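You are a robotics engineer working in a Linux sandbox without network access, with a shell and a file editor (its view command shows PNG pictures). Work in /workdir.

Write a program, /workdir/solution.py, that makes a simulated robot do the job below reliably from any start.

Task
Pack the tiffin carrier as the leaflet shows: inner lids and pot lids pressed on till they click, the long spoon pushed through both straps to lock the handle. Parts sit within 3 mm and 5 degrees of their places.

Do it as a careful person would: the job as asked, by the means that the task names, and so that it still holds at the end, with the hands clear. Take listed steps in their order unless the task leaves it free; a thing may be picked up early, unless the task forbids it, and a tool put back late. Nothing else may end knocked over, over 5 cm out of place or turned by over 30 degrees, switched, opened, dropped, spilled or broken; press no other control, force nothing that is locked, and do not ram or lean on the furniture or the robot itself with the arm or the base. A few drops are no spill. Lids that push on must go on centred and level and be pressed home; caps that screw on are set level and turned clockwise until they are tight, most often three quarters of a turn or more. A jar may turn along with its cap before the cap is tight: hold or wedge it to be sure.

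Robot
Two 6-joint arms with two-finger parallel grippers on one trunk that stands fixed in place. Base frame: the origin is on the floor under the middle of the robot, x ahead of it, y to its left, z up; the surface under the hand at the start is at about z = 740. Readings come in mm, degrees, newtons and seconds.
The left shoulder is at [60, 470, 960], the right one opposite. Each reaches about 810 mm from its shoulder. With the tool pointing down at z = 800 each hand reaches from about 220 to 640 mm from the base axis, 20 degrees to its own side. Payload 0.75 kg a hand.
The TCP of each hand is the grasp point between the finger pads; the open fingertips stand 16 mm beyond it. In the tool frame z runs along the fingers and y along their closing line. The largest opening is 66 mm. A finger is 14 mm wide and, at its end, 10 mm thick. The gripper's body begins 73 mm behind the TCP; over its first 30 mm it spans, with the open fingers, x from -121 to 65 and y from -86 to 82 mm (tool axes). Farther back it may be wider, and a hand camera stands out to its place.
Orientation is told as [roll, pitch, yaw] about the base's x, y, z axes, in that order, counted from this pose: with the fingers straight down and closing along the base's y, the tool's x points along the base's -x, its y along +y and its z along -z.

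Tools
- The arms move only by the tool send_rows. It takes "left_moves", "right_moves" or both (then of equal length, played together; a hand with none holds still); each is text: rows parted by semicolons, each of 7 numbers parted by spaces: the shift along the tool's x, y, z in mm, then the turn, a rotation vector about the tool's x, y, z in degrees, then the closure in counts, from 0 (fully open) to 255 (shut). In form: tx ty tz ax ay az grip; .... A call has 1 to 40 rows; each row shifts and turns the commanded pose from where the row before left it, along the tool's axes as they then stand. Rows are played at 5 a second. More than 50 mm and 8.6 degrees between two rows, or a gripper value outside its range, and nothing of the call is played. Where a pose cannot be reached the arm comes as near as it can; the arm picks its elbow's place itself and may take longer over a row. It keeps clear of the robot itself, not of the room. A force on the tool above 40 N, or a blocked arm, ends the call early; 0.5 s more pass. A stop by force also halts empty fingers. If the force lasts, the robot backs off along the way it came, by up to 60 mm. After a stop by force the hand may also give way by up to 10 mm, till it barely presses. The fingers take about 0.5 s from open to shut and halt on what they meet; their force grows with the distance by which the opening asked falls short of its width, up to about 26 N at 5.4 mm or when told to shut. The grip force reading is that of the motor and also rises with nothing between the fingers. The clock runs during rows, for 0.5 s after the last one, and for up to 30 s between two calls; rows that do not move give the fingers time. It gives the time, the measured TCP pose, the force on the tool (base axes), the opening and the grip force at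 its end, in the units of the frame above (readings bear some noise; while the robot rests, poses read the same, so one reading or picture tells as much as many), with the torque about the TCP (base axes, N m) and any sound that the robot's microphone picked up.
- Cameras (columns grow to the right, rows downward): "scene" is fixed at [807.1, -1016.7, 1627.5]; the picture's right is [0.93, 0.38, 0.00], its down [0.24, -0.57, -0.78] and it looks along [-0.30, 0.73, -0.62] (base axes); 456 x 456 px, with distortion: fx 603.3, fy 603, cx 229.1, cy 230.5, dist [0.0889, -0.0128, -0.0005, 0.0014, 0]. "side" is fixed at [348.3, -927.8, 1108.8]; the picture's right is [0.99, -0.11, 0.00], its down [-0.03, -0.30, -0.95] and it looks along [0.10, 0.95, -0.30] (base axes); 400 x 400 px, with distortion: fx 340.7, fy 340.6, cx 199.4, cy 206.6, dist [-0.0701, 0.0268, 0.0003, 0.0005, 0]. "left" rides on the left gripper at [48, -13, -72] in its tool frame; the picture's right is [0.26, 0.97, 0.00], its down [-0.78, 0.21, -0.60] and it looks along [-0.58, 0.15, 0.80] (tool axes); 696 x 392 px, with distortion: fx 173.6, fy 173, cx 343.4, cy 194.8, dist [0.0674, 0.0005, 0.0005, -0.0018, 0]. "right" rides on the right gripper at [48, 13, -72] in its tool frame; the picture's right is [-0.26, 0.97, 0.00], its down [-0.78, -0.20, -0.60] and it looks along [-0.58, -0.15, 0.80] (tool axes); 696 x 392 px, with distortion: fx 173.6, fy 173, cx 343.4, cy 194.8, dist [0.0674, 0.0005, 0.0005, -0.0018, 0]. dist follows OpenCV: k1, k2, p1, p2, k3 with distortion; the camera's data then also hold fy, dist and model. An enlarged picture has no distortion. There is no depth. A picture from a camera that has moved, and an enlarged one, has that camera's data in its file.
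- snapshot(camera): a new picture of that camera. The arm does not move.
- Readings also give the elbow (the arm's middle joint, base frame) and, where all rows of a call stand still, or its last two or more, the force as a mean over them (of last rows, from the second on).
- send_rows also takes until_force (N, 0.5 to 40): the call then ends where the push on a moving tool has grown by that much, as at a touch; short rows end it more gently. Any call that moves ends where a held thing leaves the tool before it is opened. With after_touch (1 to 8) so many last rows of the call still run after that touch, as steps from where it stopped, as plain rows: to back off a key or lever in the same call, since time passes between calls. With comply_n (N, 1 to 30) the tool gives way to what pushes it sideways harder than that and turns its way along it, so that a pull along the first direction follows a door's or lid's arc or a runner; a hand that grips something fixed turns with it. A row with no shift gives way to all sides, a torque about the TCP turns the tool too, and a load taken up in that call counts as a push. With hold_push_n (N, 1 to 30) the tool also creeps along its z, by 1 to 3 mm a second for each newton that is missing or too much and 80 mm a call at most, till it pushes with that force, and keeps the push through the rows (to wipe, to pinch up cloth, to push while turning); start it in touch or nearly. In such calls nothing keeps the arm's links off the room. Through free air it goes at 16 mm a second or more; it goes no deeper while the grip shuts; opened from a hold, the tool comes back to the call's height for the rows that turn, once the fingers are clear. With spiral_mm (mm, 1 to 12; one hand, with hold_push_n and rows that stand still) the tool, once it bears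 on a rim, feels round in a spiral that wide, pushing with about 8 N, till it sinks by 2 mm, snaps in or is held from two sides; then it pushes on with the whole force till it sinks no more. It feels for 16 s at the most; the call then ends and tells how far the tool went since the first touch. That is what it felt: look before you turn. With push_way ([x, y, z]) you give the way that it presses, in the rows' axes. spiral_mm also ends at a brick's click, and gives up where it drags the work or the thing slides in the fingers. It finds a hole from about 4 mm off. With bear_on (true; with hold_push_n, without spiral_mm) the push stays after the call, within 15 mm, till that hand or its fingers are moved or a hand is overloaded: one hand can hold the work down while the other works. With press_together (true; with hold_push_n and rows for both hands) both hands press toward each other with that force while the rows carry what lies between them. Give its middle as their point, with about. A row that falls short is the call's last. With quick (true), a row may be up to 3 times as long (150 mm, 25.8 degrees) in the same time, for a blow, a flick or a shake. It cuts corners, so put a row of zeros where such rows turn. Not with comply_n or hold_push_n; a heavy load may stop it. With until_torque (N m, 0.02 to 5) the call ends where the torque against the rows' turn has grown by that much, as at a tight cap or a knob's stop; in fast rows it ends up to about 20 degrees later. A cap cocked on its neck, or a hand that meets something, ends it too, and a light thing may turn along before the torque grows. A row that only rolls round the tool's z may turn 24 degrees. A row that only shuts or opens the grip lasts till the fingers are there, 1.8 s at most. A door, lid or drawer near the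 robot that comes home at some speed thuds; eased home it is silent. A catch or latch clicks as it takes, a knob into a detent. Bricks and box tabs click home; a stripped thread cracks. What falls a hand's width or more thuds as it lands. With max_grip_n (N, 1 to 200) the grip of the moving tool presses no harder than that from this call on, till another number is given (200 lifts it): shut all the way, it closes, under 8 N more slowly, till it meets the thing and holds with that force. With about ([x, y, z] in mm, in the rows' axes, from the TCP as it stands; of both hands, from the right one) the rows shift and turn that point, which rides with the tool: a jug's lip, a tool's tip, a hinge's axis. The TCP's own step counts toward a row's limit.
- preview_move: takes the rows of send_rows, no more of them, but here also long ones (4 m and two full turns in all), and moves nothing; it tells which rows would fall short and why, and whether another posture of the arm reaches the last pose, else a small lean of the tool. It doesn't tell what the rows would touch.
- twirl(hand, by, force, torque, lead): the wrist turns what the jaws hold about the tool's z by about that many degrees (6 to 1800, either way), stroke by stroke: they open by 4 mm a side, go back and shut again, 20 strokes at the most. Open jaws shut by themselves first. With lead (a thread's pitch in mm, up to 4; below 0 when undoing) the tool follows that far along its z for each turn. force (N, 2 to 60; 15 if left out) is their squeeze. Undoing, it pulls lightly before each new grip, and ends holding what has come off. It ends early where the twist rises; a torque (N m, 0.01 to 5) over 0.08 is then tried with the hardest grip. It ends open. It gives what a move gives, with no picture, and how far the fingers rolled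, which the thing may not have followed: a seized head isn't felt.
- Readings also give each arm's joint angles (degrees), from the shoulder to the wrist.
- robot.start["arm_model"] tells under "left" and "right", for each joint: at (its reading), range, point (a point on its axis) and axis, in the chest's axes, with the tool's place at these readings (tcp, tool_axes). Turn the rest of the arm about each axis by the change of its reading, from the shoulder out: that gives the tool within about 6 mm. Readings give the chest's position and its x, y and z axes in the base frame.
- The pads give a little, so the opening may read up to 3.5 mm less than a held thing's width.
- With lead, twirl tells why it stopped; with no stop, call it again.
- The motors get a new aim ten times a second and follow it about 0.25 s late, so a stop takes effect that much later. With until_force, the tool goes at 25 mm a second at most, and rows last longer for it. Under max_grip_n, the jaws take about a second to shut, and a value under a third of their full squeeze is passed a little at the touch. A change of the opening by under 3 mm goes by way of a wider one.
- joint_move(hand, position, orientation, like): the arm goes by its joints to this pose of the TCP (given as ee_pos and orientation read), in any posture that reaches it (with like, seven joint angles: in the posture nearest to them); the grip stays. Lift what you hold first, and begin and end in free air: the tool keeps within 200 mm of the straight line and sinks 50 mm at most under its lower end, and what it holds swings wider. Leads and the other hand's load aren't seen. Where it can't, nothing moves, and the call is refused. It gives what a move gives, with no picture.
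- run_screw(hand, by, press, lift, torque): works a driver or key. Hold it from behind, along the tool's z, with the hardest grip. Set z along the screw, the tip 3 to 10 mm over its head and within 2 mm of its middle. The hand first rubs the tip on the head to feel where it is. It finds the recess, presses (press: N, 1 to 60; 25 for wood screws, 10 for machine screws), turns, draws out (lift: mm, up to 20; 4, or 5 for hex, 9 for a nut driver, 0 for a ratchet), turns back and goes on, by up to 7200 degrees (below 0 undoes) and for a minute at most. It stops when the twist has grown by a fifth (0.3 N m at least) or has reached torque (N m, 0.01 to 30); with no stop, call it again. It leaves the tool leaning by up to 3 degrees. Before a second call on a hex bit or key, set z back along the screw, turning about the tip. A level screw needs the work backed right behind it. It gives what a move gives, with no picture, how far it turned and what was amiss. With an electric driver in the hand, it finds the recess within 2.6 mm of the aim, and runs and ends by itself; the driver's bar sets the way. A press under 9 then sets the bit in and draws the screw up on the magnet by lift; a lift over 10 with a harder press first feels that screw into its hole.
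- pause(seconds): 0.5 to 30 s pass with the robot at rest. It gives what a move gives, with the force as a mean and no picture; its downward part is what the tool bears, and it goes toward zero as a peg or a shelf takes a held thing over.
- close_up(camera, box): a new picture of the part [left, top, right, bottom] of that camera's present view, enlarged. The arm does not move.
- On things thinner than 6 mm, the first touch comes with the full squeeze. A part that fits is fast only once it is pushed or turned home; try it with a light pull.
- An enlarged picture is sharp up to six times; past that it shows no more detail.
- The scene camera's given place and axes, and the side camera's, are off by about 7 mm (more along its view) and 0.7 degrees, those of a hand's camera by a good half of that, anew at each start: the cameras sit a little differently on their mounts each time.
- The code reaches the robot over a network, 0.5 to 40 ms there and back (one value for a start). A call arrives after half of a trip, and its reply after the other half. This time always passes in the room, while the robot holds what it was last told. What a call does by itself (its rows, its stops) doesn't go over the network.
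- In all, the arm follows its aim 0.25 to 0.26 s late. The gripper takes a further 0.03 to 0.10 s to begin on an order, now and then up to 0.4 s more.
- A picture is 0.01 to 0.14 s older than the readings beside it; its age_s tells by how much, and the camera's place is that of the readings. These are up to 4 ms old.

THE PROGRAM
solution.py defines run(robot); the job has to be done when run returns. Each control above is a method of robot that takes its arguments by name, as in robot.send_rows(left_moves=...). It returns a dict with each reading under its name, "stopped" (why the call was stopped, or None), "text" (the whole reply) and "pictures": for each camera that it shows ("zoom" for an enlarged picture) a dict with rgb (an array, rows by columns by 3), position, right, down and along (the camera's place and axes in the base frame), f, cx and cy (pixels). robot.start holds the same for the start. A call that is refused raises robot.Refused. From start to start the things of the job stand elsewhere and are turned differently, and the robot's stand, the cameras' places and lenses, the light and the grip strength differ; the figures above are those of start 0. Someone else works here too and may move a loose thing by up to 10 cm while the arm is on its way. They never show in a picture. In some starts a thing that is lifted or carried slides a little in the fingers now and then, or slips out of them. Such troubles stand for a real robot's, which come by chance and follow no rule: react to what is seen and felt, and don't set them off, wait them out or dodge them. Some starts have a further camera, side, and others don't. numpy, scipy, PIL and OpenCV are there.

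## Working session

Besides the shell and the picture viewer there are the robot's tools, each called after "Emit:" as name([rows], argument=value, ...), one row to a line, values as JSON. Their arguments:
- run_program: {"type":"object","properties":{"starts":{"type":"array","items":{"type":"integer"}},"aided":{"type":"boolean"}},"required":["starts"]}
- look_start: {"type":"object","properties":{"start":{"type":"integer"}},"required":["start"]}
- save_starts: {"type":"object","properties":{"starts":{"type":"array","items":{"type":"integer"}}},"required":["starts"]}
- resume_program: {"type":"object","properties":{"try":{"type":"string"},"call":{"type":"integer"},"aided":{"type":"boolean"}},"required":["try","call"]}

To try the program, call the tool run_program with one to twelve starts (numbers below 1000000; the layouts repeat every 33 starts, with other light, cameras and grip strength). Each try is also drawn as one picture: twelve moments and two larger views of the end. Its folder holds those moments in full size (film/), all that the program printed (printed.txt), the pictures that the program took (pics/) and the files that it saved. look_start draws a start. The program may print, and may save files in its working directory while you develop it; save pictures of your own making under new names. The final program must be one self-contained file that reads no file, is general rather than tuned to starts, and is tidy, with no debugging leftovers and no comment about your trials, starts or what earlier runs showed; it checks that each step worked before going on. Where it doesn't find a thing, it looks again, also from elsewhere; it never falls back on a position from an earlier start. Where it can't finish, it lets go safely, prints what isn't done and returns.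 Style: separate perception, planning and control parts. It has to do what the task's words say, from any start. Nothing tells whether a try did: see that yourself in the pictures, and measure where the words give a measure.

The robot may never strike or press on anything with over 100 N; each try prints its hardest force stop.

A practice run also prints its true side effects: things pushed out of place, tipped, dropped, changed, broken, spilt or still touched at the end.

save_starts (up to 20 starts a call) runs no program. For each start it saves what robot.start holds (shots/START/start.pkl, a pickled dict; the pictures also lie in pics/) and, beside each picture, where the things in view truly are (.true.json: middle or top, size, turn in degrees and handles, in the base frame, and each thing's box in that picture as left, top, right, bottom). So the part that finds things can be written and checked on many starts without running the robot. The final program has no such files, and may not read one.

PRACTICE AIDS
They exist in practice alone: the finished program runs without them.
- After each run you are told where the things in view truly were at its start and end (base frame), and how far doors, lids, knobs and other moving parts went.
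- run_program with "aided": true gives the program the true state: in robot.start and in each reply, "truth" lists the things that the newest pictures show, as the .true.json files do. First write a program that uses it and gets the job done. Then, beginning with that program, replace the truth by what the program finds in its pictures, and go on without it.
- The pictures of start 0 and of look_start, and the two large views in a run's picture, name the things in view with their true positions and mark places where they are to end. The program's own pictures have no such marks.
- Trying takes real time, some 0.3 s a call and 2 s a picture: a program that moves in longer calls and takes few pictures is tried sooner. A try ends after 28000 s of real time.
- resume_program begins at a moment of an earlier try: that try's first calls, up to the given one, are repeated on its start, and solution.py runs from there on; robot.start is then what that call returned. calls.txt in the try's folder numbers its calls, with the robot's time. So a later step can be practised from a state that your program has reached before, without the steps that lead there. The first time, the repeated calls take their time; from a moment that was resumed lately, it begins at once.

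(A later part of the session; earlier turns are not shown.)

View /tmp/m.png

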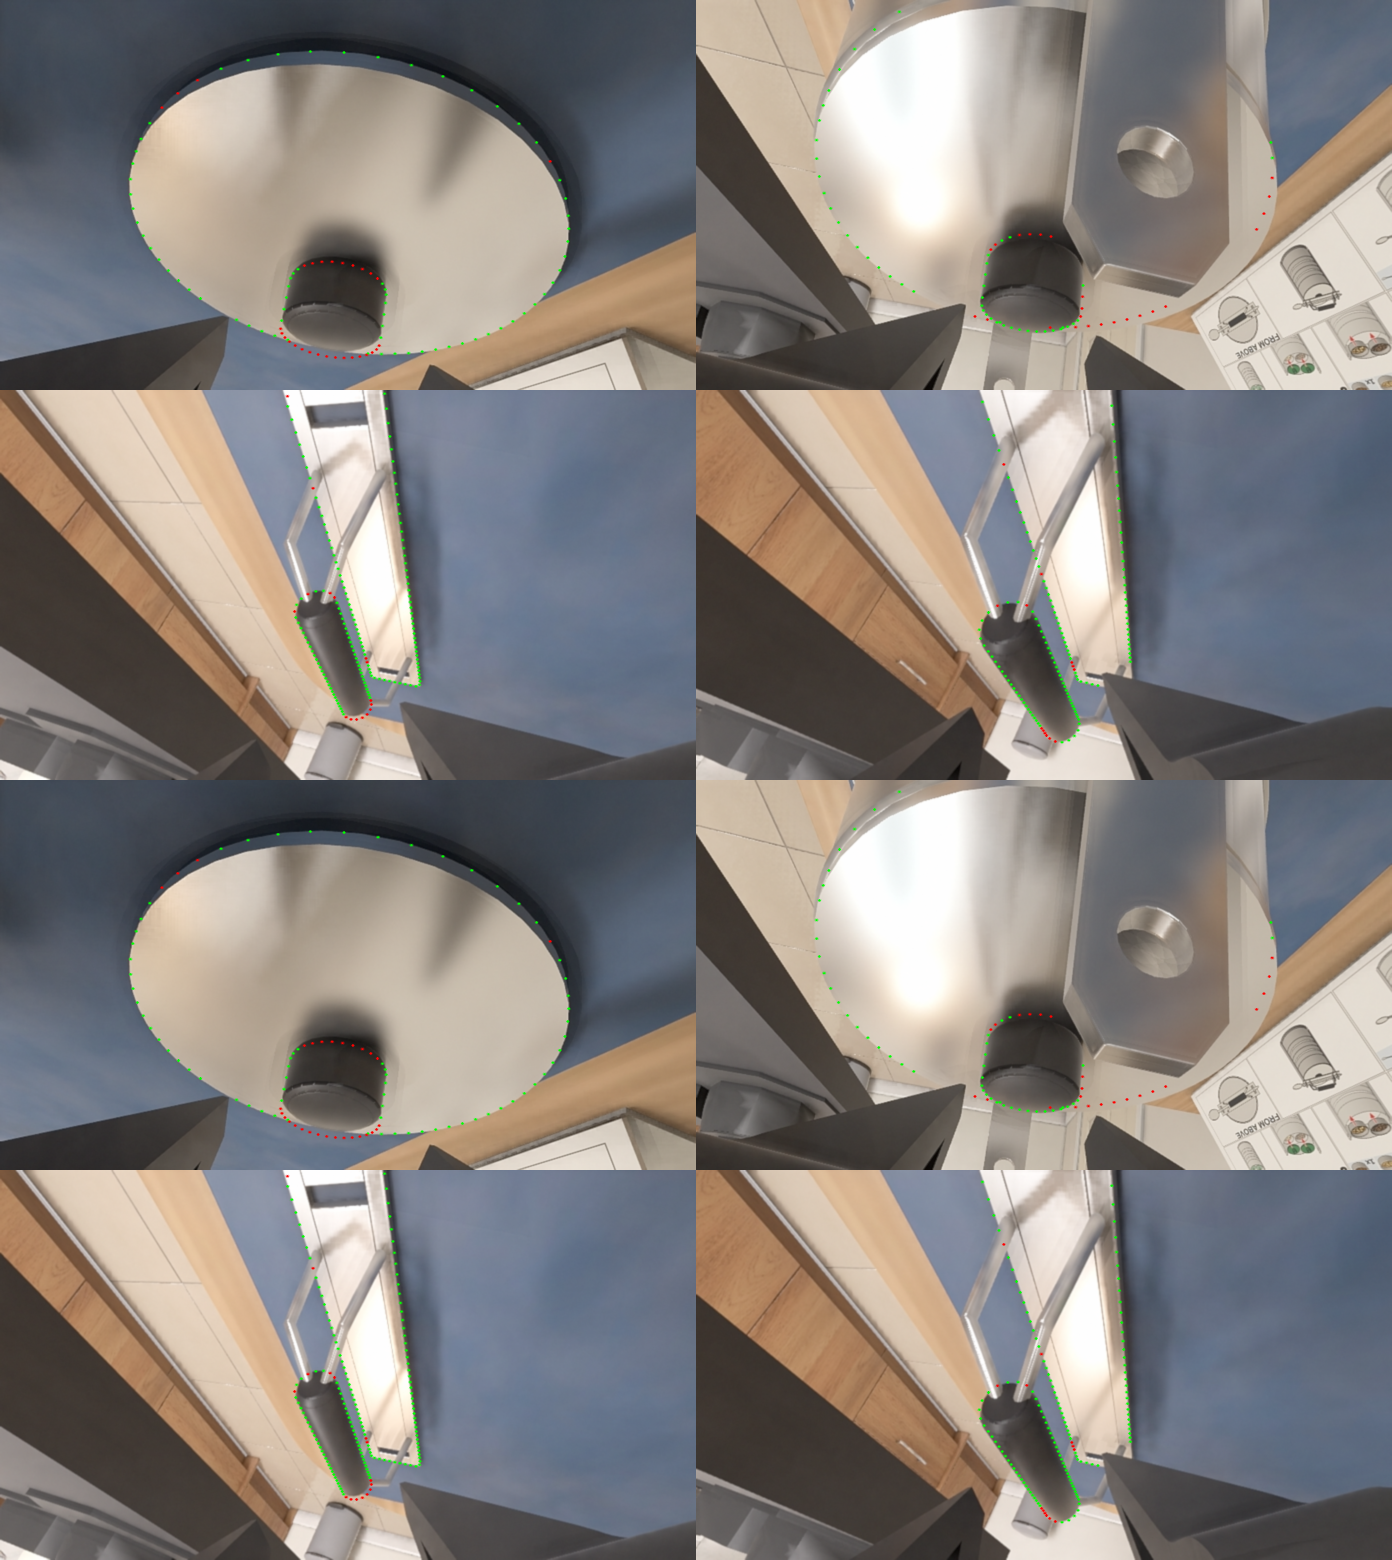

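```bash
cd /workdir; wc -l src/*; ls dev runs | head -80
```

```text
  203 src/a_geometry.py
  269 src/b_things.py
  268 src/c_perception.py
  342 src/d_finding.py
  303 src/e_planning.py
  140 src/f_control.py
  443 src/g_job.py
 1968 total
dev:
build.sh
c1.py
c2.py
cal1.pkl
cal1.py
cal2.pkl
cal2.py
calib.pkl
data.py
det0.pkl
det0.py
det1.py
e1.py
e10.py
e2.py
e3.py
e4.py
e5.py
e6.py
e7.py
e8.py
e9.py
ed.py
ev.py
fing2.pkl
fing2.py
fing3.py
fing4.py
finger.pkl
fingerfit.py
fit0.py
fric.py
fric2.py
kin0.py
lag.py
lag2.py
layouts.py
lg.sh
logger.py
mont.py
plan2.py
plan_test.py
prof.py
pv.py
rect.py
rep.py
route_test.py
show.py
stiff.py
tab.py
truthworld.py
xlib.py

runs:
003_start8
004_start0
005_start0
005_start23
006_start0
006_start17
006_start6
007_start0
008_start0
008_start6
009_start0
010_start0
011_start0
011_start17
011_start6
012_start0
013_start0
014_start0
015_start0
016_start0
017_start0
017_start1
017_start10
017_start12
017_start16
```

```bash
cd /workdir; cat src/a_geometry.py src/b_things.py
```

```text
"""Pack the tiffin carrier in the order that its leaflet shows.

The file has five parts: geometry, the models of the things, perception (poses from the hand
cameras), planning (grasps and clear paths), and control (the arms and the job itself).
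Lengths are in mm and angles in radians unless a name says degrees; poses are 4 x 4 matrices.
"""
import itertools
from dataclasses import dataclass, field, replace
from functools import lru_cache

import cv2
import numpy as np
from numpy import degrees as deg, radians as rad
from numpy.linalg import norm
from scipy import fft
from scipy.spatial import ConvexHull, cKDTree
from scipy.spatial.transform import Rotation


# ======================================================================================
# Geometry and arm kinematics
# ======================================================================================

def pose(rotation=np.eye(3), place=(0, 0, 0)):
    T = np.eye(4)
    T[:3, :3], T[:3, 3] = rotation, place
    return T


def shift(x=0.0, y=0.0, z=0.0):
    return pose(place=(x, y, z))


def turn(axis, angle):
    """Turn(s) about the axis 'x', 'y' or 'z'; the angle may be an array."""
    i, j = {"x": (1, 2), "y": (2, 0), "z": (0, 1)}[axis]
    T = np.tile(np.eye(4), np.shape(angle) + (1, 1))
    T[..., i, i] = T[..., j, j] = np.cos(angle)
    T[..., j, i] = np.sin(angle)
    T[..., i, j] = -np.sin(angle)
    return T


def twist(step):
    """The pose of a shift step[:3] with a rotation vector step[3:]."""
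    return pose(cv2.Rodrigues(np.array(step[3:], float))[0], step[:3])


def untwist(T):
    return np.r_[T[:3, 3], Rotation.from_matrix(T[:3, :3]).as_rotvec()]


def inv(T):
    return pose(T[:3, :3].T, -T[:3, :3].T @ T[:3, 3])


def apply(T, points):
    return np.asarray(points) @ T[:3, :3].T + T[:3, 3]


def unit(v):
    return v / (norm(v, axis=-1, keepdims=True) + 1e-12)


def wrap(angle):
    return (angle + np.pi) % (2 * np.pi) - np.pi


def yaw_of(T):
    return np.arctan2(T[1, 0], T[0, 0])


def lean_of(T):
    """The angle between a pose's z and the vertical."""
    return np.arccos(np.clip(T[2, 2], -1, 1))


def upright(T):
    return shift(*T[:3, 3]) @ turn("z", yaw_of(T))


def at(T, place):
    """The pose T with its origin put at another place."""
    return pose(T[:3, :3], place)


def levelled(T, like):
    """The pose T turned the shortest way till its z runs along that of another pose."""
    axis = np.cross(T[:3, 2], like[:3, 2])
    return at(twist(np.r_[0, 0, 0, unit(axis) * np.arctan2(norm(axis), T[:3, 2] @ like[:3, 2])]) @ T, T[:3, 3])


UP = np.array([0.0, 0.0, 1.0])
DOWN = np.diag([-1.0, 1.0, -1.0, 1.0])
SHOULDER = {"left": np.array([60.0, 470.0, 960.0]), "right": np.array([60.0, -470.0, 960.0])}
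UPPER_ARM, UPPER_ARM_BEND, FOREARM, HAND = np.hypot(300, 60), np.arctan2(60, 300), 300.0, 200.0
FINGERTIP = 16.0


def tool(heading, tilt, lean=0.0):
    """A tool pointing down, tilted ahead about its closing line and leaned sideways."""
    return turn("z", heading) @ turn("x", lean) @ turn("y", -tilt) @ DOWN


def elbow_of(side, q):
    q = np.asarray(q)
    upper = turn("z", q[..., 0]) @ turn("y", q[..., 1] + UPPER_ARM_BEND)
    return SHOULDER[side] + UPPER_ARM * upper[..., :3, 2]


def forward(side, q):
    """Tool pose(s) of joint angles."""
    q = np.asarray(q)
    forearm = turn("z", q[..., 0]) @ turn("y", q[..., 1] + q[..., 2])
    T = forearm @ turn("z", q[..., 3]) @ turn("y", q[..., 4]) @ turn("z", q[..., 5])
    T[..., :3, 3] = elbow_of(side, q) + FOREARM * forearm[..., :3, 2] + HAND * T[..., :3, 2]
    return T


def wrist_of(T):
    return T[..., :3, 3] - HAND * T[..., :3, 2]


def inverse(side, T):
    """Joint angles (elbow up) of tool pose(s); the arm stretches towards what is too far."""
    w = wrist_of(T) - SHOULDER[side]
    d = norm(w, axis=-1)
    raised = np.arccos(np.clip((UPPER_ARM**2 + d**2 - FOREARM**2) / (2 * UPPER_ARM * d), -1, 1))
    bent = np.arccos(np.clip((d**2 - UPPER_ARM**2 - FOREARM**2) / (2 * UPPER_ARM * FOREARM), -1, 1))
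    q0 = np.arctan2(w[..., 1], w[..., 0])
    q1 = np.arctan2(np.hypot(w[..., 0], w[..., 1]), w[..., 2]) - raised - UPPER_ARM_BEND
    q2 = bent + UPPER_ARM_BEND
    M = np.swapaxes(turn("z", q0) @ turn("y", q1 + q2), -1, -2) @ T
    return np.stack([q0, q1, q2, np.arctan2(M[..., 1, 2], M[..., 0, 2]),
                     np.arccos(np.clip(M[..., 2, 2], -1, 1)),
                     np.arctan2(M[..., 2, 1], -M[..., 2, 0])], -1)


def jacobian(side, q, point):
    """How a point that rides with the tool moves with each joint."""
    local = inv(forward(side, q)) @ np.r_[point, 1]
    return ((forward(side, q + 1e-5 * np.eye(6)) @ local)[:, :3] - point).T / 1e-5


def blend(A, B, fractions):
    """Poses on the straight way from A to B."""
    f = np.asarray(fractions, float)[:, None]
    w = Rotation.from_matrix(B[:3, :3] @ A[:3, :3].T).as_rotvec()
    T = np.tile(np.eye(4), (len(f), 1, 1))
    T[:, :3, :3] = Rotation.from_rotvec(f * w).as_matrix() @ A[:3, :3]
    T[:, :3, 3] = A[:3, 3] + f * (B[:3, 3] - A[:3, 3])
    return T


def separation(A, B):
    """Distance and angle between two poses."""
    cosine = (np.trace(A[:3, :3].T @ B[:3, :3]) - 1) / 2
    return norm(A[:3, 3] - B[:3, 3]), np.arccos(np.clip(cosine, -1, 1))


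def densify(poses, step, angle):
    """The poses with others between them, no more than step and angle apart."""
    out = [poses[0][None]]
    for A, B in zip(poses[:-1], poses[1:]):
        d, a = separation(A, B)
        n = int(max(1, np.ceil(d / step), np.ceil(a / angle)))
        out.append(blend(A, B, np.arange(1, n + 1) / n))
    return np.concatenate(out)


def ring(radius, z, count):
    a = (np.arange(count) + 0.5) * 2 * np.pi / count
    return np.stack([radius * np.cos(a), radius * np.sin(a), np.full(count, float(z))], 1)


def box(xs, ys, zs):
    return np.array(list(itertools.product(xs, ys, zs)), float)


class Hull:
    """A convex body; a hollow one can be looked into from above."""

    def __init__(self, corners, hollow=False):
        hull = ConvexHull(np.asarray(corners, float))
        self.corners = hull.points[hull.vertices]
        self.planes = np.unique(hull.equations.round(4), axis=0).astype(np.float32)
        self.hollow = hollow

    def distance(self, points):
        """A lower bound of the points' distances; below zero inside."""
        return (points @ self.planes[:, :3].T + self.planes[:, 3]).max(-1)

    def hides(self, eye, points, swell=0.0, short=0.0):
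        """Which points have the body, swollen by so many mm, between the eye and a place `short` of them."""
        rays = points - eye
        at_eye = self.planes[:, :3] @ eye + self.planes[:, 3] - swell
        rate = (rays - short * unit(rays)) @ self.planes[:, :3].T + 1e-9
        entries = np.where(rate < 0, -at_eye / rate, 0)
        leave = np.where(rate > 0, -at_eye / rate, 1).min(1)
        crossed = np.maximum(entries.max(1), 0) < np.minimum(leave, 1)
        if self.hollow:
            crossed &= (self.planes[entries.argmax(1), 2] < 0.99) | (self.distance(points) > -2.2)
        return crossed


# ======================================================================================
# The things: sizes, bodies and grasps
# ======================================================================================
# A round thing has its origin under its middle. The frame's, the handle's and the spoon's x
# runs along the line through the two straps, towards the spoon's bowl.

BOARD_TOP, TABLE_TOP = 750.0, 740.0
BOARD_HALF = np.array([430.0, 175.0])
STRAP_AT, STRAP_HALF, STRAP_TOP, STRAP_HOLE = 61.5, 9.0, 250.0, 236.0
FRAME_FLOOR, TIER_PITCH, TIER_HEIGHT, TIER_FLOOR, TIER_LEDGE = 4.0, 49.0, 54.0, 5.0, 31.0
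POT_AT, POT_HEIGHT, POT_PLUG = 26.7, 25.0, 3.0
LID_PLUG, LID_HEIGHT = 4.0, 28.0
HANDLE_GRIP = 46.0
SPOON_TIP, SPOON_BOWL, SPOON_HOME = -100.0, 78.0, 22.0


def lathe(profile, spacing=7.0):
    """Points on the surface that a profile of (radius, z) sweeps about z."""
    points = []
    for a, b in zip(np.array(profile[:-1], float), np.array(profile[1:], float)):
        for f in np.linspace(0, 1, int(norm(b - a) / (1.6 * spacing)) + 2):
            r, z = a + f * (b - a)
            points.append(ring(r, z, int(2 * np.pi * r / spacing) + 4))
    return np.unique(np.concatenate(points).round(2), axis=0)


def span(a, b, spacing=6.0):
    return np.linspace(a, b, int(abs(b - a) / spacing) + 2)


def rings(*levels, count=20):
    """Points on circles of (radius, z)."""
    return np.concatenate([ring(r, z, count) for r, z in levels])


def rod(*levels):
    """Points on circles of (radius, x) about the x axis."""
    return rings(*levels, count=16)[:, [2, 0, 1]]


# An edge is a row of 10: a point, the normals of the two faces that meet there, and how it looks.
ANY, BEAD, DARK, GREEN, BLUE = range(5)


def outline(corners, look=ANY, spacing=3.5):
    """The edges of a convex body; those that make its silhouette are chosen when it is seen."""
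    hull, rows = ConvexHull(corners), []
    normals = hull.equations[:, :3]
    for face, k in itertools.product(range(len(normals)), range(3)):
        other = hull.neighbors[face, k]
        if other > face and normals[face] @ normals[other] < 0.9999:
            a, b = hull.points[np.delete(hull.simplices[face], k)]
            count = max(1, round(norm(b - a) / spacing))
            rows += [np.r_[a + (i + 0.5) / count * (b - a), normals[face], normals[other], look] for i in range(count)]
    return np.array(rows)


def bead(radius, z, count):
    """A rolled rim, which shows as a bright line from every side."""
    up, out = np.array([0, 0, 1]), ring(0.01, 0, count)
    return np.c_[ring(radius, z, count), out + up, out - up, np.full(count, BEAD)]


@dataclass(eq=False)
class Grasp:
    """The tool's pose in the thing's axes, and the openings before, in and after the hold."""
    pose: np.ndarray
    open_to: float
    width: float
    free_at: float
    cost: float = 0.0


def fingertips_at(place, tilt, heading=0.0, lean=0.0):
    """The tool pose whose fingertips' lowest corner is level with the place."""
    return shift(*place) @ shift(z=6 * abs(np.sin(tilt))) @ tool(heading, tilt, lean) @ shift(z=-FINGERTIP)


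TILTS = rad([-30, -15, 0, 8, 15, 22, 30, 40, 50, 58])


def tilt_cost(tilt):
    """Far tilted, the hand's camera sees a round thing edge on."""
    return 2.5 * tilt**2 - 3.0 * min(tilt, 0) + 60 * max(tilt - rad(32), 0)**2


def rim_grasps(radius, top, depth, open_to, free_at):
    """Pinches of a wall, reaching so deep below its top."""
    return [Grasp(fingertips_at((radius, way * 0.4 * depth * np.tan(tilt), top - depth), tilt, way * np.pi / 2),
                  open_to, 3.0, free_at, 2 * tilt_cost(tilt)) for tilt in TILTS[:-2] for way in (1, -1)]


def middle_grasps(z, width, open_to, free_at, reach=5.0):
    """Grasps across a round thing's axis, which crosses the pads `reach` behind their tips."""
    return [Grasp(shift(x=reach * np.sin(tilt)) @ fingertips_at((0, 0, z), tilt), open_to, width, free_at,
                  tilt_cost(tilt)) for tilt in TILTS]


def bar_grasps(place, width, open_to, free_at, tilts, leans):
    return [Grasp(shift(*place) @ tool(np.pi, tilt, lean) @ shift(z=-6), open_to, width, free_at,
                  tilt_cost(tilt) + 6 * lean**2)
            for tilt in tilts for lean in rad(leans)]


@dataclass(eq=False)
class Shape:
    """`turns` is the number of turns about z under which it looks the same (0: all)."""
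    cloud: np.ndarray
    hulls: list
    edges: np.ndarray
    height: float
    radius: float
    grasps: list = field(default_factory=list)
    turns: int = 0

    def symmetries(self, samples=24):
        count = self.turns or samples
        return turn("z", np.arange(count) * 2 * np.pi / count)


def tier_shape():
    edges = np.r_[bead(57.3, 53, 96), outline(rings((54, 0), (58, 5), (58.4, 53), (57.6, 54.1), count=72), spacing=5)]
    return Shape(lathe([(54, 0), (58, 5), (58, 54)]), [Hull(rings((54, 0), (58.5, 5), (58.5, 54)), hollow=True)],
                 edges, TIER_HEIGHT, 58.5, rim_grasps(57.0, TIER_HEIGHT, 14, 22, 14))


def pot_shape():
    return Shape(lathe([(22.2, 0), (24.5, 25)], 5), [Hull(rings((22.2, 0), (24.5, 25)), hollow=True)],
                 bead(23.5, 24.2, 64), POT_HEIGHT, 24.5, rim_grasps(23.0, POT_HEIGHT, 11, 16, 9))


def lid_shape(radius, rim, dome_top, knob, top, look, knob_look=None):
    """A lid whose rim spans the heights `rim`, with a knob on its dome."""
    cloud = lathe([(radius, 0), (radius, rim[1]), (knob, dome_top), (knob, top), (0, top)])
    hulls = [Hull(rings((radius, rim[0]), (radius, rim[1]), (knob, dome_top))), Hull(rings((knob, dome_top), (knob, top)))]
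    edges = outline(rings((radius, rim[0]), (radius, rim[1]), count=64), look, 6)
    if knob_look is not None:
        edges = np.r_[edges, outline(rings((knob, dome_top), (knob, top), count=32), knob_look)]
    return Shape(cloud, hulls, edges, top, radius, middle_grasps(dome_top + 2.5, 2 * knob, 2 * knob + 20, 2 * knob + 10))


def frame_shape():
    sides = [x + np.array([-1.5, 1.5]) for x in (-STRAP_AT, STRAP_AT)]
    straps = [np.r_[box(xs, [-9, 9], [0, STRAP_TOP - 5.5]), box(xs, [-5, 5], [STRAP_TOP])] for xs in sides]
    cloud = np.concatenate([box(xs, [-9, 0, 9], span(7, STRAP_TOP)) for xs in sides] + [lathe([(61, 3), (58, 7)])])
    bore = rod((4.65, 0))
    holes = [np.c_[bore + [x, 0, STRAP_HOLE], np.tile([face, 0, 0], (len(bore), 1)), -unit(bore), np.full(len(bore), ANY)]
             for xs in sides for x, face in zip(xs, (-1, 1))]
    foot = outline(rings((60.4, 1.8), (60.6, 4), count=64), spacing=6)
    edges = np.concatenate([outline(strap, spacing=6) for strap in straps] + holes + [foot])
    return Shape(cloud, [Hull(strap) for strap in straps], edges, STRAP_TOP, 63, turns=2)


def handle_shape():
    plate, grip = box([-71, 71], [-16, 16], [0, 3]), rod((8, -33), (8, 33)) + [0, 0, HANDLE_GRIP]
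    cloud = np.concatenate([box(span(-71, 71), [-16, 0, 16], [3]), box([-46, 46], [-13, 13], span(3, 36)),
                            box(span(-38, 38), [-7, 7], [40, 53])])
    return Shape(cloud, [Hull(plate), Hull(grip)], np.r_[outline(plate), outline(grip, DARK, 2.5)], 54, 73,
                 bar_grasps((0, 0, HANDLE_GRIP), 16, 40, 28, TILTS, [-30, -15, 0, 15, 30]), turns=2)


def spoon_shape():
    shaft = rod((1, SPOON_TIP), (3, SPOON_TIP + 7), (3, 56))
    bowl = np.r_[ring(1, 0, 32) * [22, 15, 0] + [SPOON_BOWL, 0, 0], [[SPOON_BOWL, 0, -6]]]
    cloud = np.concatenate([box(span(SPOON_TIP, 56), [-3, 3], [3]), bowl])
    return Shape(cloud, [Hull(shaft), Hull(bowl)], np.r_[outline(shaft), outline(bowl)], 6, 100,
                 bar_grasps((SPOON_BOWL, 0, 0), 30, 50, 42, TILTS[2:-2], [0]), turns=1)


def rest_shape():
    base = box([-66, 66], [-17, 17], [0, 4])
    cloud = np.concatenate([box(span(-66, 66), [-17, 0, 17], [4]), box([-64, -56, 56, 64], span(-15, 15), [20])])
    return Shape(cloud, [Hull(base)], outline(base), 20, 68, turns=2)


def board_shape():
    slab = box(*(np.outer(BOARD_HALF, [-1, 1])), [TABLE_TOP - BOARD_TOP, 0])
    return Shape(slab, [], outline(slab, BLUE, 12), 0, 0, turns=2)


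SHAPES = {
    "frame": frame_shape(), "tier": tier_shape(), "pot": pot_shape(), "handle": handle_shape(),
    "inner lid": lid_shape(53.5, (0, 2), 2, 8, 17, ANY), "pot lid": lid_shape(24.5, (3, 6), 6, 7, 20, GREEN),
    "carrier lid": lid_shape(58, (4, 6.5), 13.5, 14, LID_HEIGHT, ANY, DARK),
    "spoon": spoon_shape(), "rest": rest_shape(), "board": board_shape(),
}


@dataclass(eq=False)
class Thing:
    name: str
    kind: str
    pose: np.ndarray
    packed: bool = False
    clicked: bool = False

    @property
    def shape(self):
        return SHAPES[self.kind]

    @property
    def place(self):
        return self.pose[:3, 3]

    def cloud(self):
        return apply(self.pose, self.shape.cloud)


@dataclass
class Step:
    """One step of the leaflet: a thing, its seat in the frame's axes, and for a lid the thing it goes `onto`."""
    name: str
    kind: str
    seat: np.ndarray
    clicks: bool = False
    onto: str = None


def leaflet():
    rice, dal, rasam, empty = FRAME_FLOOR + TIER_PITCH * np.arange(4)
    pots = empty + TIER_FLOOR
    pot_lids = pots + POT_HEIGHT - POT_PLUG
    lid = empty + TIER_HEIGHT - LID_PLUG
    return [
        Step("rice tier", "tier", shift(z=rice)),
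        Step("dal tier", "tier", shift(z=dal)),
        Step("dal tier's inner lid", "inner lid", shift(z=dal + TIER_LEDGE), True, "dal tier"),
        Step("rasam tier", "tier", shift(z=rasam)),
        Step("rasam tier's inner lid", "inner lid", shift(z=rasam + TIER_LEDGE), True, "rasam tier"),
        Step("empty tier", "tier", shift(z=empty)),
        Step("cashew pot", "pot", shift(POT_AT, 0, pots)),
        Step("spice pot", "pot", shift(-POT_AT, 0, pots)),
        Step("cashew pot's lid", "pot lid", shift(POT_AT, 0, pot_lids), True, "cashew pot"),
        Step("spice pot's lid", "pot lid", shift(-POT_AT, 0, pot_lids), True, "spice pot"),
        Step("carrier lid", "carrier lid", shift(z=lid)),
        Step("handle", "handle", shift(z=lid + LID_HEIGHT)),
        Step("spoon", "spoon", shift(SPOON_HOME, 0, STRAP_HOLE)),
    ]


@lru_cache(maxsize=None)
def finger_hulls(opening):
    """The two fingers, in the tool's axes."""
    levels = [(FINGERTIP, 6, 0, 3), (0, 11, 0, 10), (-30, 22, 3, 21), (-50, 30, 5, 27), (-73, 26, 5, 28)]
    corners = np.concatenate([box([-w, w], [opening / 2 + a, opening / 2 + b], [z]) for z, w, a, b in levels])
    return [Hull(corners), Hull(corners * [1, -1, 1])]


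def finger_edges(opening):
    """The two straight edges of each fingertip that stand against the background in the hand's camera."""
    back, rows = span(2, 18, 2), []
    for x, y, dx, dy, out in ((5.05, 0.5, 0.157, 0.595, (1, 0.3, 0)), (-5.0, -0.2, -0.46, 0.138, (0, -1, 0))):
        across = unit(np.cross([dx, dy, -1], out))
        outward = unit(np.cross(across, [dx, dy, -1]))
        points = np.c_[x + dx * back, opening / 2 + y + dy * back, FINGERTIP - back]
        rows.append(np.c_[points, np.tile(np.r_[0.01 * outward + across, 0.01 * outward - across, DARK], (len(back), 1))])
    one = np.concatenate(rows)
    return np.r_[one, one * [1, -1, 1, 1, -1, 1, 1, -1, 1, 1]]


@lru_cache(maxsize=None)
def body_hulls(side):
    """The gripper's rail, motor and two cameras, in the tool's axes."""
    camera_y = 13 if side == "right" else -13
    return [Hull(box([-36, 30], [-79, 79], [-100, -73])), Hull(box([-40, 24], [-30, 30], [-200, -100])),
            Hull(box([-120, -38], [-27, 27], [-146, -97])),
            Hull(box([20, 66], [camera_y - 15, camera_y + 15], [-98, -70]))]
```

```bash
cd /workdir; cat src/c_perception.py
```

```text
# ======================================================================================
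# Perception: models' edges fitted to the hand cameras' pictures
# ======================================================================================

def camera_pose(picture):
    u, _, v = np.linalg.svd(np.transpose([picture["right"], picture["down"], picture["along"]]))
    return pose(u @ v, picture["position"])


class Unknown:
    """Some numbers to be fitted: their present values and how far off zero they may be."""

    def __init__(self, spread):
        self.spread = np.array(spread, float)
        self.error = np.zeros(len(spread))


class ArmModel(Unknown):
    """Where a hand and its camera truly are, given the motors' readings.

    The errors are those of the joints' zeros, of the arm's foot and of the camera's mount.
    The tool is reckoned between the fingertips, which lie a little beside the wrist's axis.
    """
    BESIDE = shift(3.3, 0.7)

    def __init__(self, side, told_mount):
        super().__init__(np.r_[rad([0.7, 0.7, 0.7, 3, 3, 3]), [5, 5, 5], [4, 4, 4], rad([0.5, 0.5, 0.5])])
        self.side, self.told_mount = side, told_mount

    def tool(self, q):
        return shift(*self.error[6:9]) @ forward(self.side, q + self.error[:6]) @ self.BESIDE

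    def joints(self, T):
        return inverse(self.side, shift(*-self.error[6:9]) @ T @ inv(self.BESIDE)) - self.error[:6]

    def mount(self):
        return shift(*self.error[9:12]) @ inv(self.BESIDE) @ self.told_mount @ twist(np.r_[0, 0, 0, self.error[12:]])


class View:
    """An undistorted picture from a hand's camera."""

    def __init__(self, picture, model, opening):
        self.model, self.opening = model, opening
        self.q = inverse(model.side, camera_pose(picture) @ inv(model.told_mount))
        self.f, self.middle = picture["f"], np.array([picture["cx"], picture["cy"]])
        lab = cv2.cvtColor(np.asarray(picture["rgb"], np.float32) / 255, cv2.COLOR_RGB2Lab)
        self.lab = cv2.GaussianBlur(lab, (0, 0), 0.6)
        self.size = np.array(lab.shape[1::-1])

    def tool(self):
        return self.model.tool(self.q)

    def camera(self):
        return self.tool() @ self.model.mount()

    def pixels(self, points):
        """Pixels of points given in the camera's axes."""
        return points[..., :2] / np.maximum(points[..., 2:], 1) * self.f + self.middle

    def colours(self, pixels):
        return cv2.remap(self.lab, pixels.astype(np.float32), None, cv2.INTER_LINEAR, borderMode=cv2.BORDER_REPLICATE)

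    def free(self):
        """A mask of the picture without the fingers."""
        mask = np.ones(self.lab.shape[:2], np.uint8)
        for hull in finger_hulls(round(self.opening)):
            corners = apply(inv(self.model.mount()), hull.corners)
            points = np.linspace(corners[:, None], corners[None], 8).reshape(-1, 3)
            cv2.fillConvexPoly(mask, cv2.convexHull(self.pixels(points[points[:, 2] > 5]).astype(np.int32)), 0)
        return mask

    def shows(self, points, others=(), own=()):
        """Which points (camera's axes) are in the picture, and not behind the fingers or a (shape, pose) body."""
        pixels = self.pixels(points)
        shown = (points[:, 2] > 15) & ((pixels > 3) & (pixels < self.size - 4)).all(1)
        blockers = [(shape.hulls, inv(T), 1.2, 6) for shape, T in others] + [(shape.hulls, inv(T), -0.8, 6) for shape, T in own]
        for hulls, from_camera, swell, short in [(finger_hulls(round(self.opening)), self.model.mount(), 1.0, 0), *blockers]:
            for hull in hulls:
                shown[shown] = ~hull.hides(from_camera[:3, 3], apply(from_camera, points[shown]), swell, short)
        return shown


class Target(Unknown):
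    """A rigid group of (shape, pose) parts. A held one has its pose in the tool's axes."""

    def __init__(self, parts, start, spread, held=False, pivot=(0, 0, 0)):
        super().__init__(np.r_[spread[:3], rad(spread[3:])])
        self.parts, self.start, self.held, self.pivot = parts, start, held, shift(*pivot)
        self.seen = self.agreement = 0.0

    def pose(self):
        return self.start @ self.pivot @ twist(self.error) @ inv(self.pivot)

    def in_camera(self, view):
        return inv(view.model.mount() if self.held else view.camera()) @ self.pose()

    def bodies(self, view):
        T = self.in_camera(view)
        return [(shape, T @ part) for shape, part in self.parts]

    def edges(self, view, others):
        """The edges that show past other bodies: points, tangents and outward ways in the camera's axes, and looks."""
        own = self.bodies(view)
        rows = np.concatenate([silhouette(shape.edges, T) for shape, T in own])
        return rows[view.shows(rows[:, :3], others, own)]

    @property
    def found(self):
        return self.seen >= 20 and self.agreement > 0.6

    @property
    def absent(self):
        return self.seen >= 40 and self.agreement < 0.45


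class Fingers(Target):
    """The fingertips, whose place in the picture tells how the camera sits on the hand."""

    def __init__(self):
        super().__init__([], np.eye(4), np.zeros(6), held=True)

    def edges(self, view, others):
        return silhouette(finger_edges(view.opening), self.in_camera(view))


def silhouette(edges, T):
    """Of a shape's edges, those that part a face seen from a face turned away, as the camera has them."""
    eye = inv(T)[:3, 3] - edges[:, :3]
    edges = edges[(edges[:, 3:6] * eye).sum(1) * (edges[:, 6:9] * eye).sum(1) < 0]
    one, other = edges[:, 3:6] @ T[:3, :3].T, edges[:, 6:9] @ T[:3, :3].T
    return np.c_[apply(T, edges[:, :3]), unit(np.cross(one, other)), unit(one + other), edges[:, 9]]


FINEST_MM, FINEST_PIXELS = 0.3, 0.5
OUTWARD_CHANGE = {DARK: [1, 0, 0], GREEN: [0, 1, 0], BLUE: [0, 0, 1]}


def edge_strengths(profiles, looks):
    """How much each place on the colour profiles looks like the edge that is sought there."""
    change = profiles[:, 8:-4] - profiles[:, 4:-8]
    strength = norm(change, axis=2)
    for look, way in OUTWARD_CHANGE.items():
        strength[looks == look] = change[looks == look] @ way
    light = cv2.blur(profiles[..., 0], (3, 1))
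    sides = light[:, :-12], light[:, 12:]
    bright = light[:, 6:-6] - 0.7 * np.maximum(*sides) - 0.3 * np.minimum(*sides)
    strength[looks == BEAD] = 1.5 * bright[looks == BEAD]
    return strength


class Match:
    """Where a target's edges may truly lie in a view, and how the unknowns would move them.

    Distances count in steps across the edge, each the finest that the picture and the models allow.
    """

    def __init__(self, view, target, others, unknowns, reach=None):
        edges = target.edges(view, others)
        across = np.cross(edges[:, 3:6], unit(edges[:, :3]))
        edges = edges[norm(across, axis=1) > 0.12]
        points, pixels = edges[:, :3], view.pixels(edges[:, :3])
        along = unit(view.pixels(points + 0.1 * edges[:, 3:6]) - pixels)
        normal = along[:, ::-1] * [-1, 1]
        normal *= np.sign((normal * (view.pixels(points + 0.1 * edges[:, 6:9]) - pixels)).sum(1, keepdims=True))
        gradient = np.c_[normal, -(normal * points[:, :2]).sum(1) / points[:, 2]] * view.f / points[:, 2:]
        step = np.maximum(FINEST_PIXELS, FINEST_MM * norm(gradient, axis=1))[:, None]
        self.rates = self.differentiate(view, target, unknowns, points, gradient / step)
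        self.target, self.view, self.pixels, self.count = target, view, pixels, len(points)
        if reach is None:
            spread = np.concatenate([unknown.spread for unknown in unknowns])
            reach = min(2.5 * norm(self.rates * spread, axis=1).max(initial=0) + 4, 90)
        offsets = np.arange(-int(reach) - 7, int(reach) + 8)
        self.offsets, self.strengths = np.zeros((2, self.count, 6))
        if self.count:
            lines = pixels[:, None] + offsets[:, None] * (step * normal)[:, None]
            profiles = sum(view.colours(lines + k * (step * along)[:, None]) for k in (-2.5, 0, 2.5)) / 3
            self.pick_peaks(edge_strengths(profiles, edges[:, 9]), offsets[7:-7])

    @staticmethod
    def differentiate(view, target, unknowns, points, gradient):
        back = inv(target.in_camera(view))
        columns = []
        for unknown in unknowns:
            for k, spread in enumerate(unknown.spread):
                if unknown is target or unknown is view.model:
                    unknown.error[k] += 1e-5
                    moved = apply(target.in_camera(view) @ back, points)
                    unknown.error[k] -= 1e-5
                    columns.append(((moved - points) * gradient).sum(1) / 1e-5)
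                else:
                    columns.append(np.zeros(len(points)))
        return np.transpose(columns)

    def pick_peaks(self, strength, offsets):
        before, here, after = strength[:, :-2], strength[:, 1:-1], strength[:, 2:]
        peaks = np.where((here > before) & (here >= after), np.maximum(here - 1.5, 0), 0)
        exact = offsets + 0.5 * (after - before) / np.maximum(2 * here - before - after, 1e-3)
        best = np.argsort(-peaks, axis=1)[:, :6]
        peaks = np.take_along_axis(peaks, best, 1)
        self.offsets, self.strengths = np.take_along_axis(exact, best, 1) * (peaks > 0), peaks / (peaks + 5)


def stack(matches):
    return [np.concatenate([getattr(m, name) for m in matches]) for name in ("rates", "offsets", "strengths")]


def scatter_search(rates, offsets, strengths, spread):
    """The change of the unknowns that lays most edges on peaks, by ever finer random trials."""
    random = np.random.default_rng(0)
    keep = random.permutation(len(rates))[:160]
    rates, offsets, strengths = (a[keep].astype(np.float32) for a in (rates * spread, offsets, strengths))
    stiffness = rates.T.astype(float) @ rates / len(rates)
    trials = 1.2 * random.normal(size=(1500, len(spread)))
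    for width in np.geomspace(max(np.sqrt(np.trace(stiffness)) / 4, 1.5), 1.2, 4):
        misses = (trials.astype(np.float32) @ rates.T)[..., None] - offsets
        score = (strengths / (1 + (misses / width)**2)).max(2).mean(1) - 0.004 * (trials**2).sum(1)
        best = trials[np.argsort(-score)[:25]]
        jitter = np.linalg.cholesky(np.linalg.inv(8 * stiffness / width**2 + 3 * np.eye(len(spread))))
        trials = np.r_[best, np.repeat(best, 16, axis=0) + random.normal(size=(400, len(spread))) @ jitter.T]
    return best[0] * spread


def pull_to_peaks(rates, offsets, strengths, spread, error, widths):
    """The change of the unknowns that draws the edges onto the peaks near them, and its covariance."""
    rates, change = rates * spread, np.zeros(len(spread))
    for width in widths:
        misses = offsets - (rates @ change)[:, None]
        pulls = strengths**2 * np.exp(-0.5 * (misses / width)**2)
        pulls /= (pulls.sum(1, keepdims=True) + 0.08) * max(width, 3.0)**2
        stiffness = rates.T @ (rates * pulls.sum(1)[:, None]) + np.eye(len(spread))
        change += np.linalg.solve(stiffness, rates.T @ (pulls * misses).sum(1) - change - error / (spread + 1e-9))
    return change * spread, np.linalg.inv(stiffness) * np.outer(spread, spread)


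def fit(views, targets, others=(), unknowns=None, widths=(3, 2, 1.5), search=True):
    """Fits the targets (or other unknowns) to the views; `others` are targets that only hide things.

    Each target is told how many edge points were `seen` and what share of them found `agreement`.
    """
    unknowns = unknowns or targets

    def match(chosen, free, reach):
        matches = []
        for view in views:
            bodies = [(owner, body) for owner in [*targets, *others] for body in owner.bodies(view)]
            matches += [Match(view, target, [body for owner, body in bodies if owner is not target], free, reach)
                        for target in chosen]
        return matches

    for target in targets if search else ():
        rates, offsets, strengths = stack(match([target], [target], None))
        if len(rates) > 8:
            target.error += scatter_search(rates, offsets, strengths, target.spread)
    for width in widths:
        matches = match(targets, unknowns, 2.5 * width + 3)
        spread, error = (np.concatenate([getattr(u, name) for u in unknowns]) for name in ("spread", "error"))
        change, covariance = pull_to_peaks(*stack(matches), spread, error, [width] * 6)
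        ends = np.cumsum([len(unknown.spread) for unknown in unknowns])[:-1]
        for unknown, part, doubt in zip(unknowns, np.split(change, ends), np.split(np.sqrt(np.diag(covariance)), ends)):
            unknown.error, unknown.doubt = unknown.error + part, doubt
    for target in targets:
        rates, offsets, strengths = stack([m for m in matches if m.target is target])
        near = np.abs(offsets - (rates @ change)[:, None]) < 2.0
        target.seen, target.agreement = len(rates), (near & (strengths > 0.25)).any(1).sum() / max(len(rates), 1)
    return matches
```

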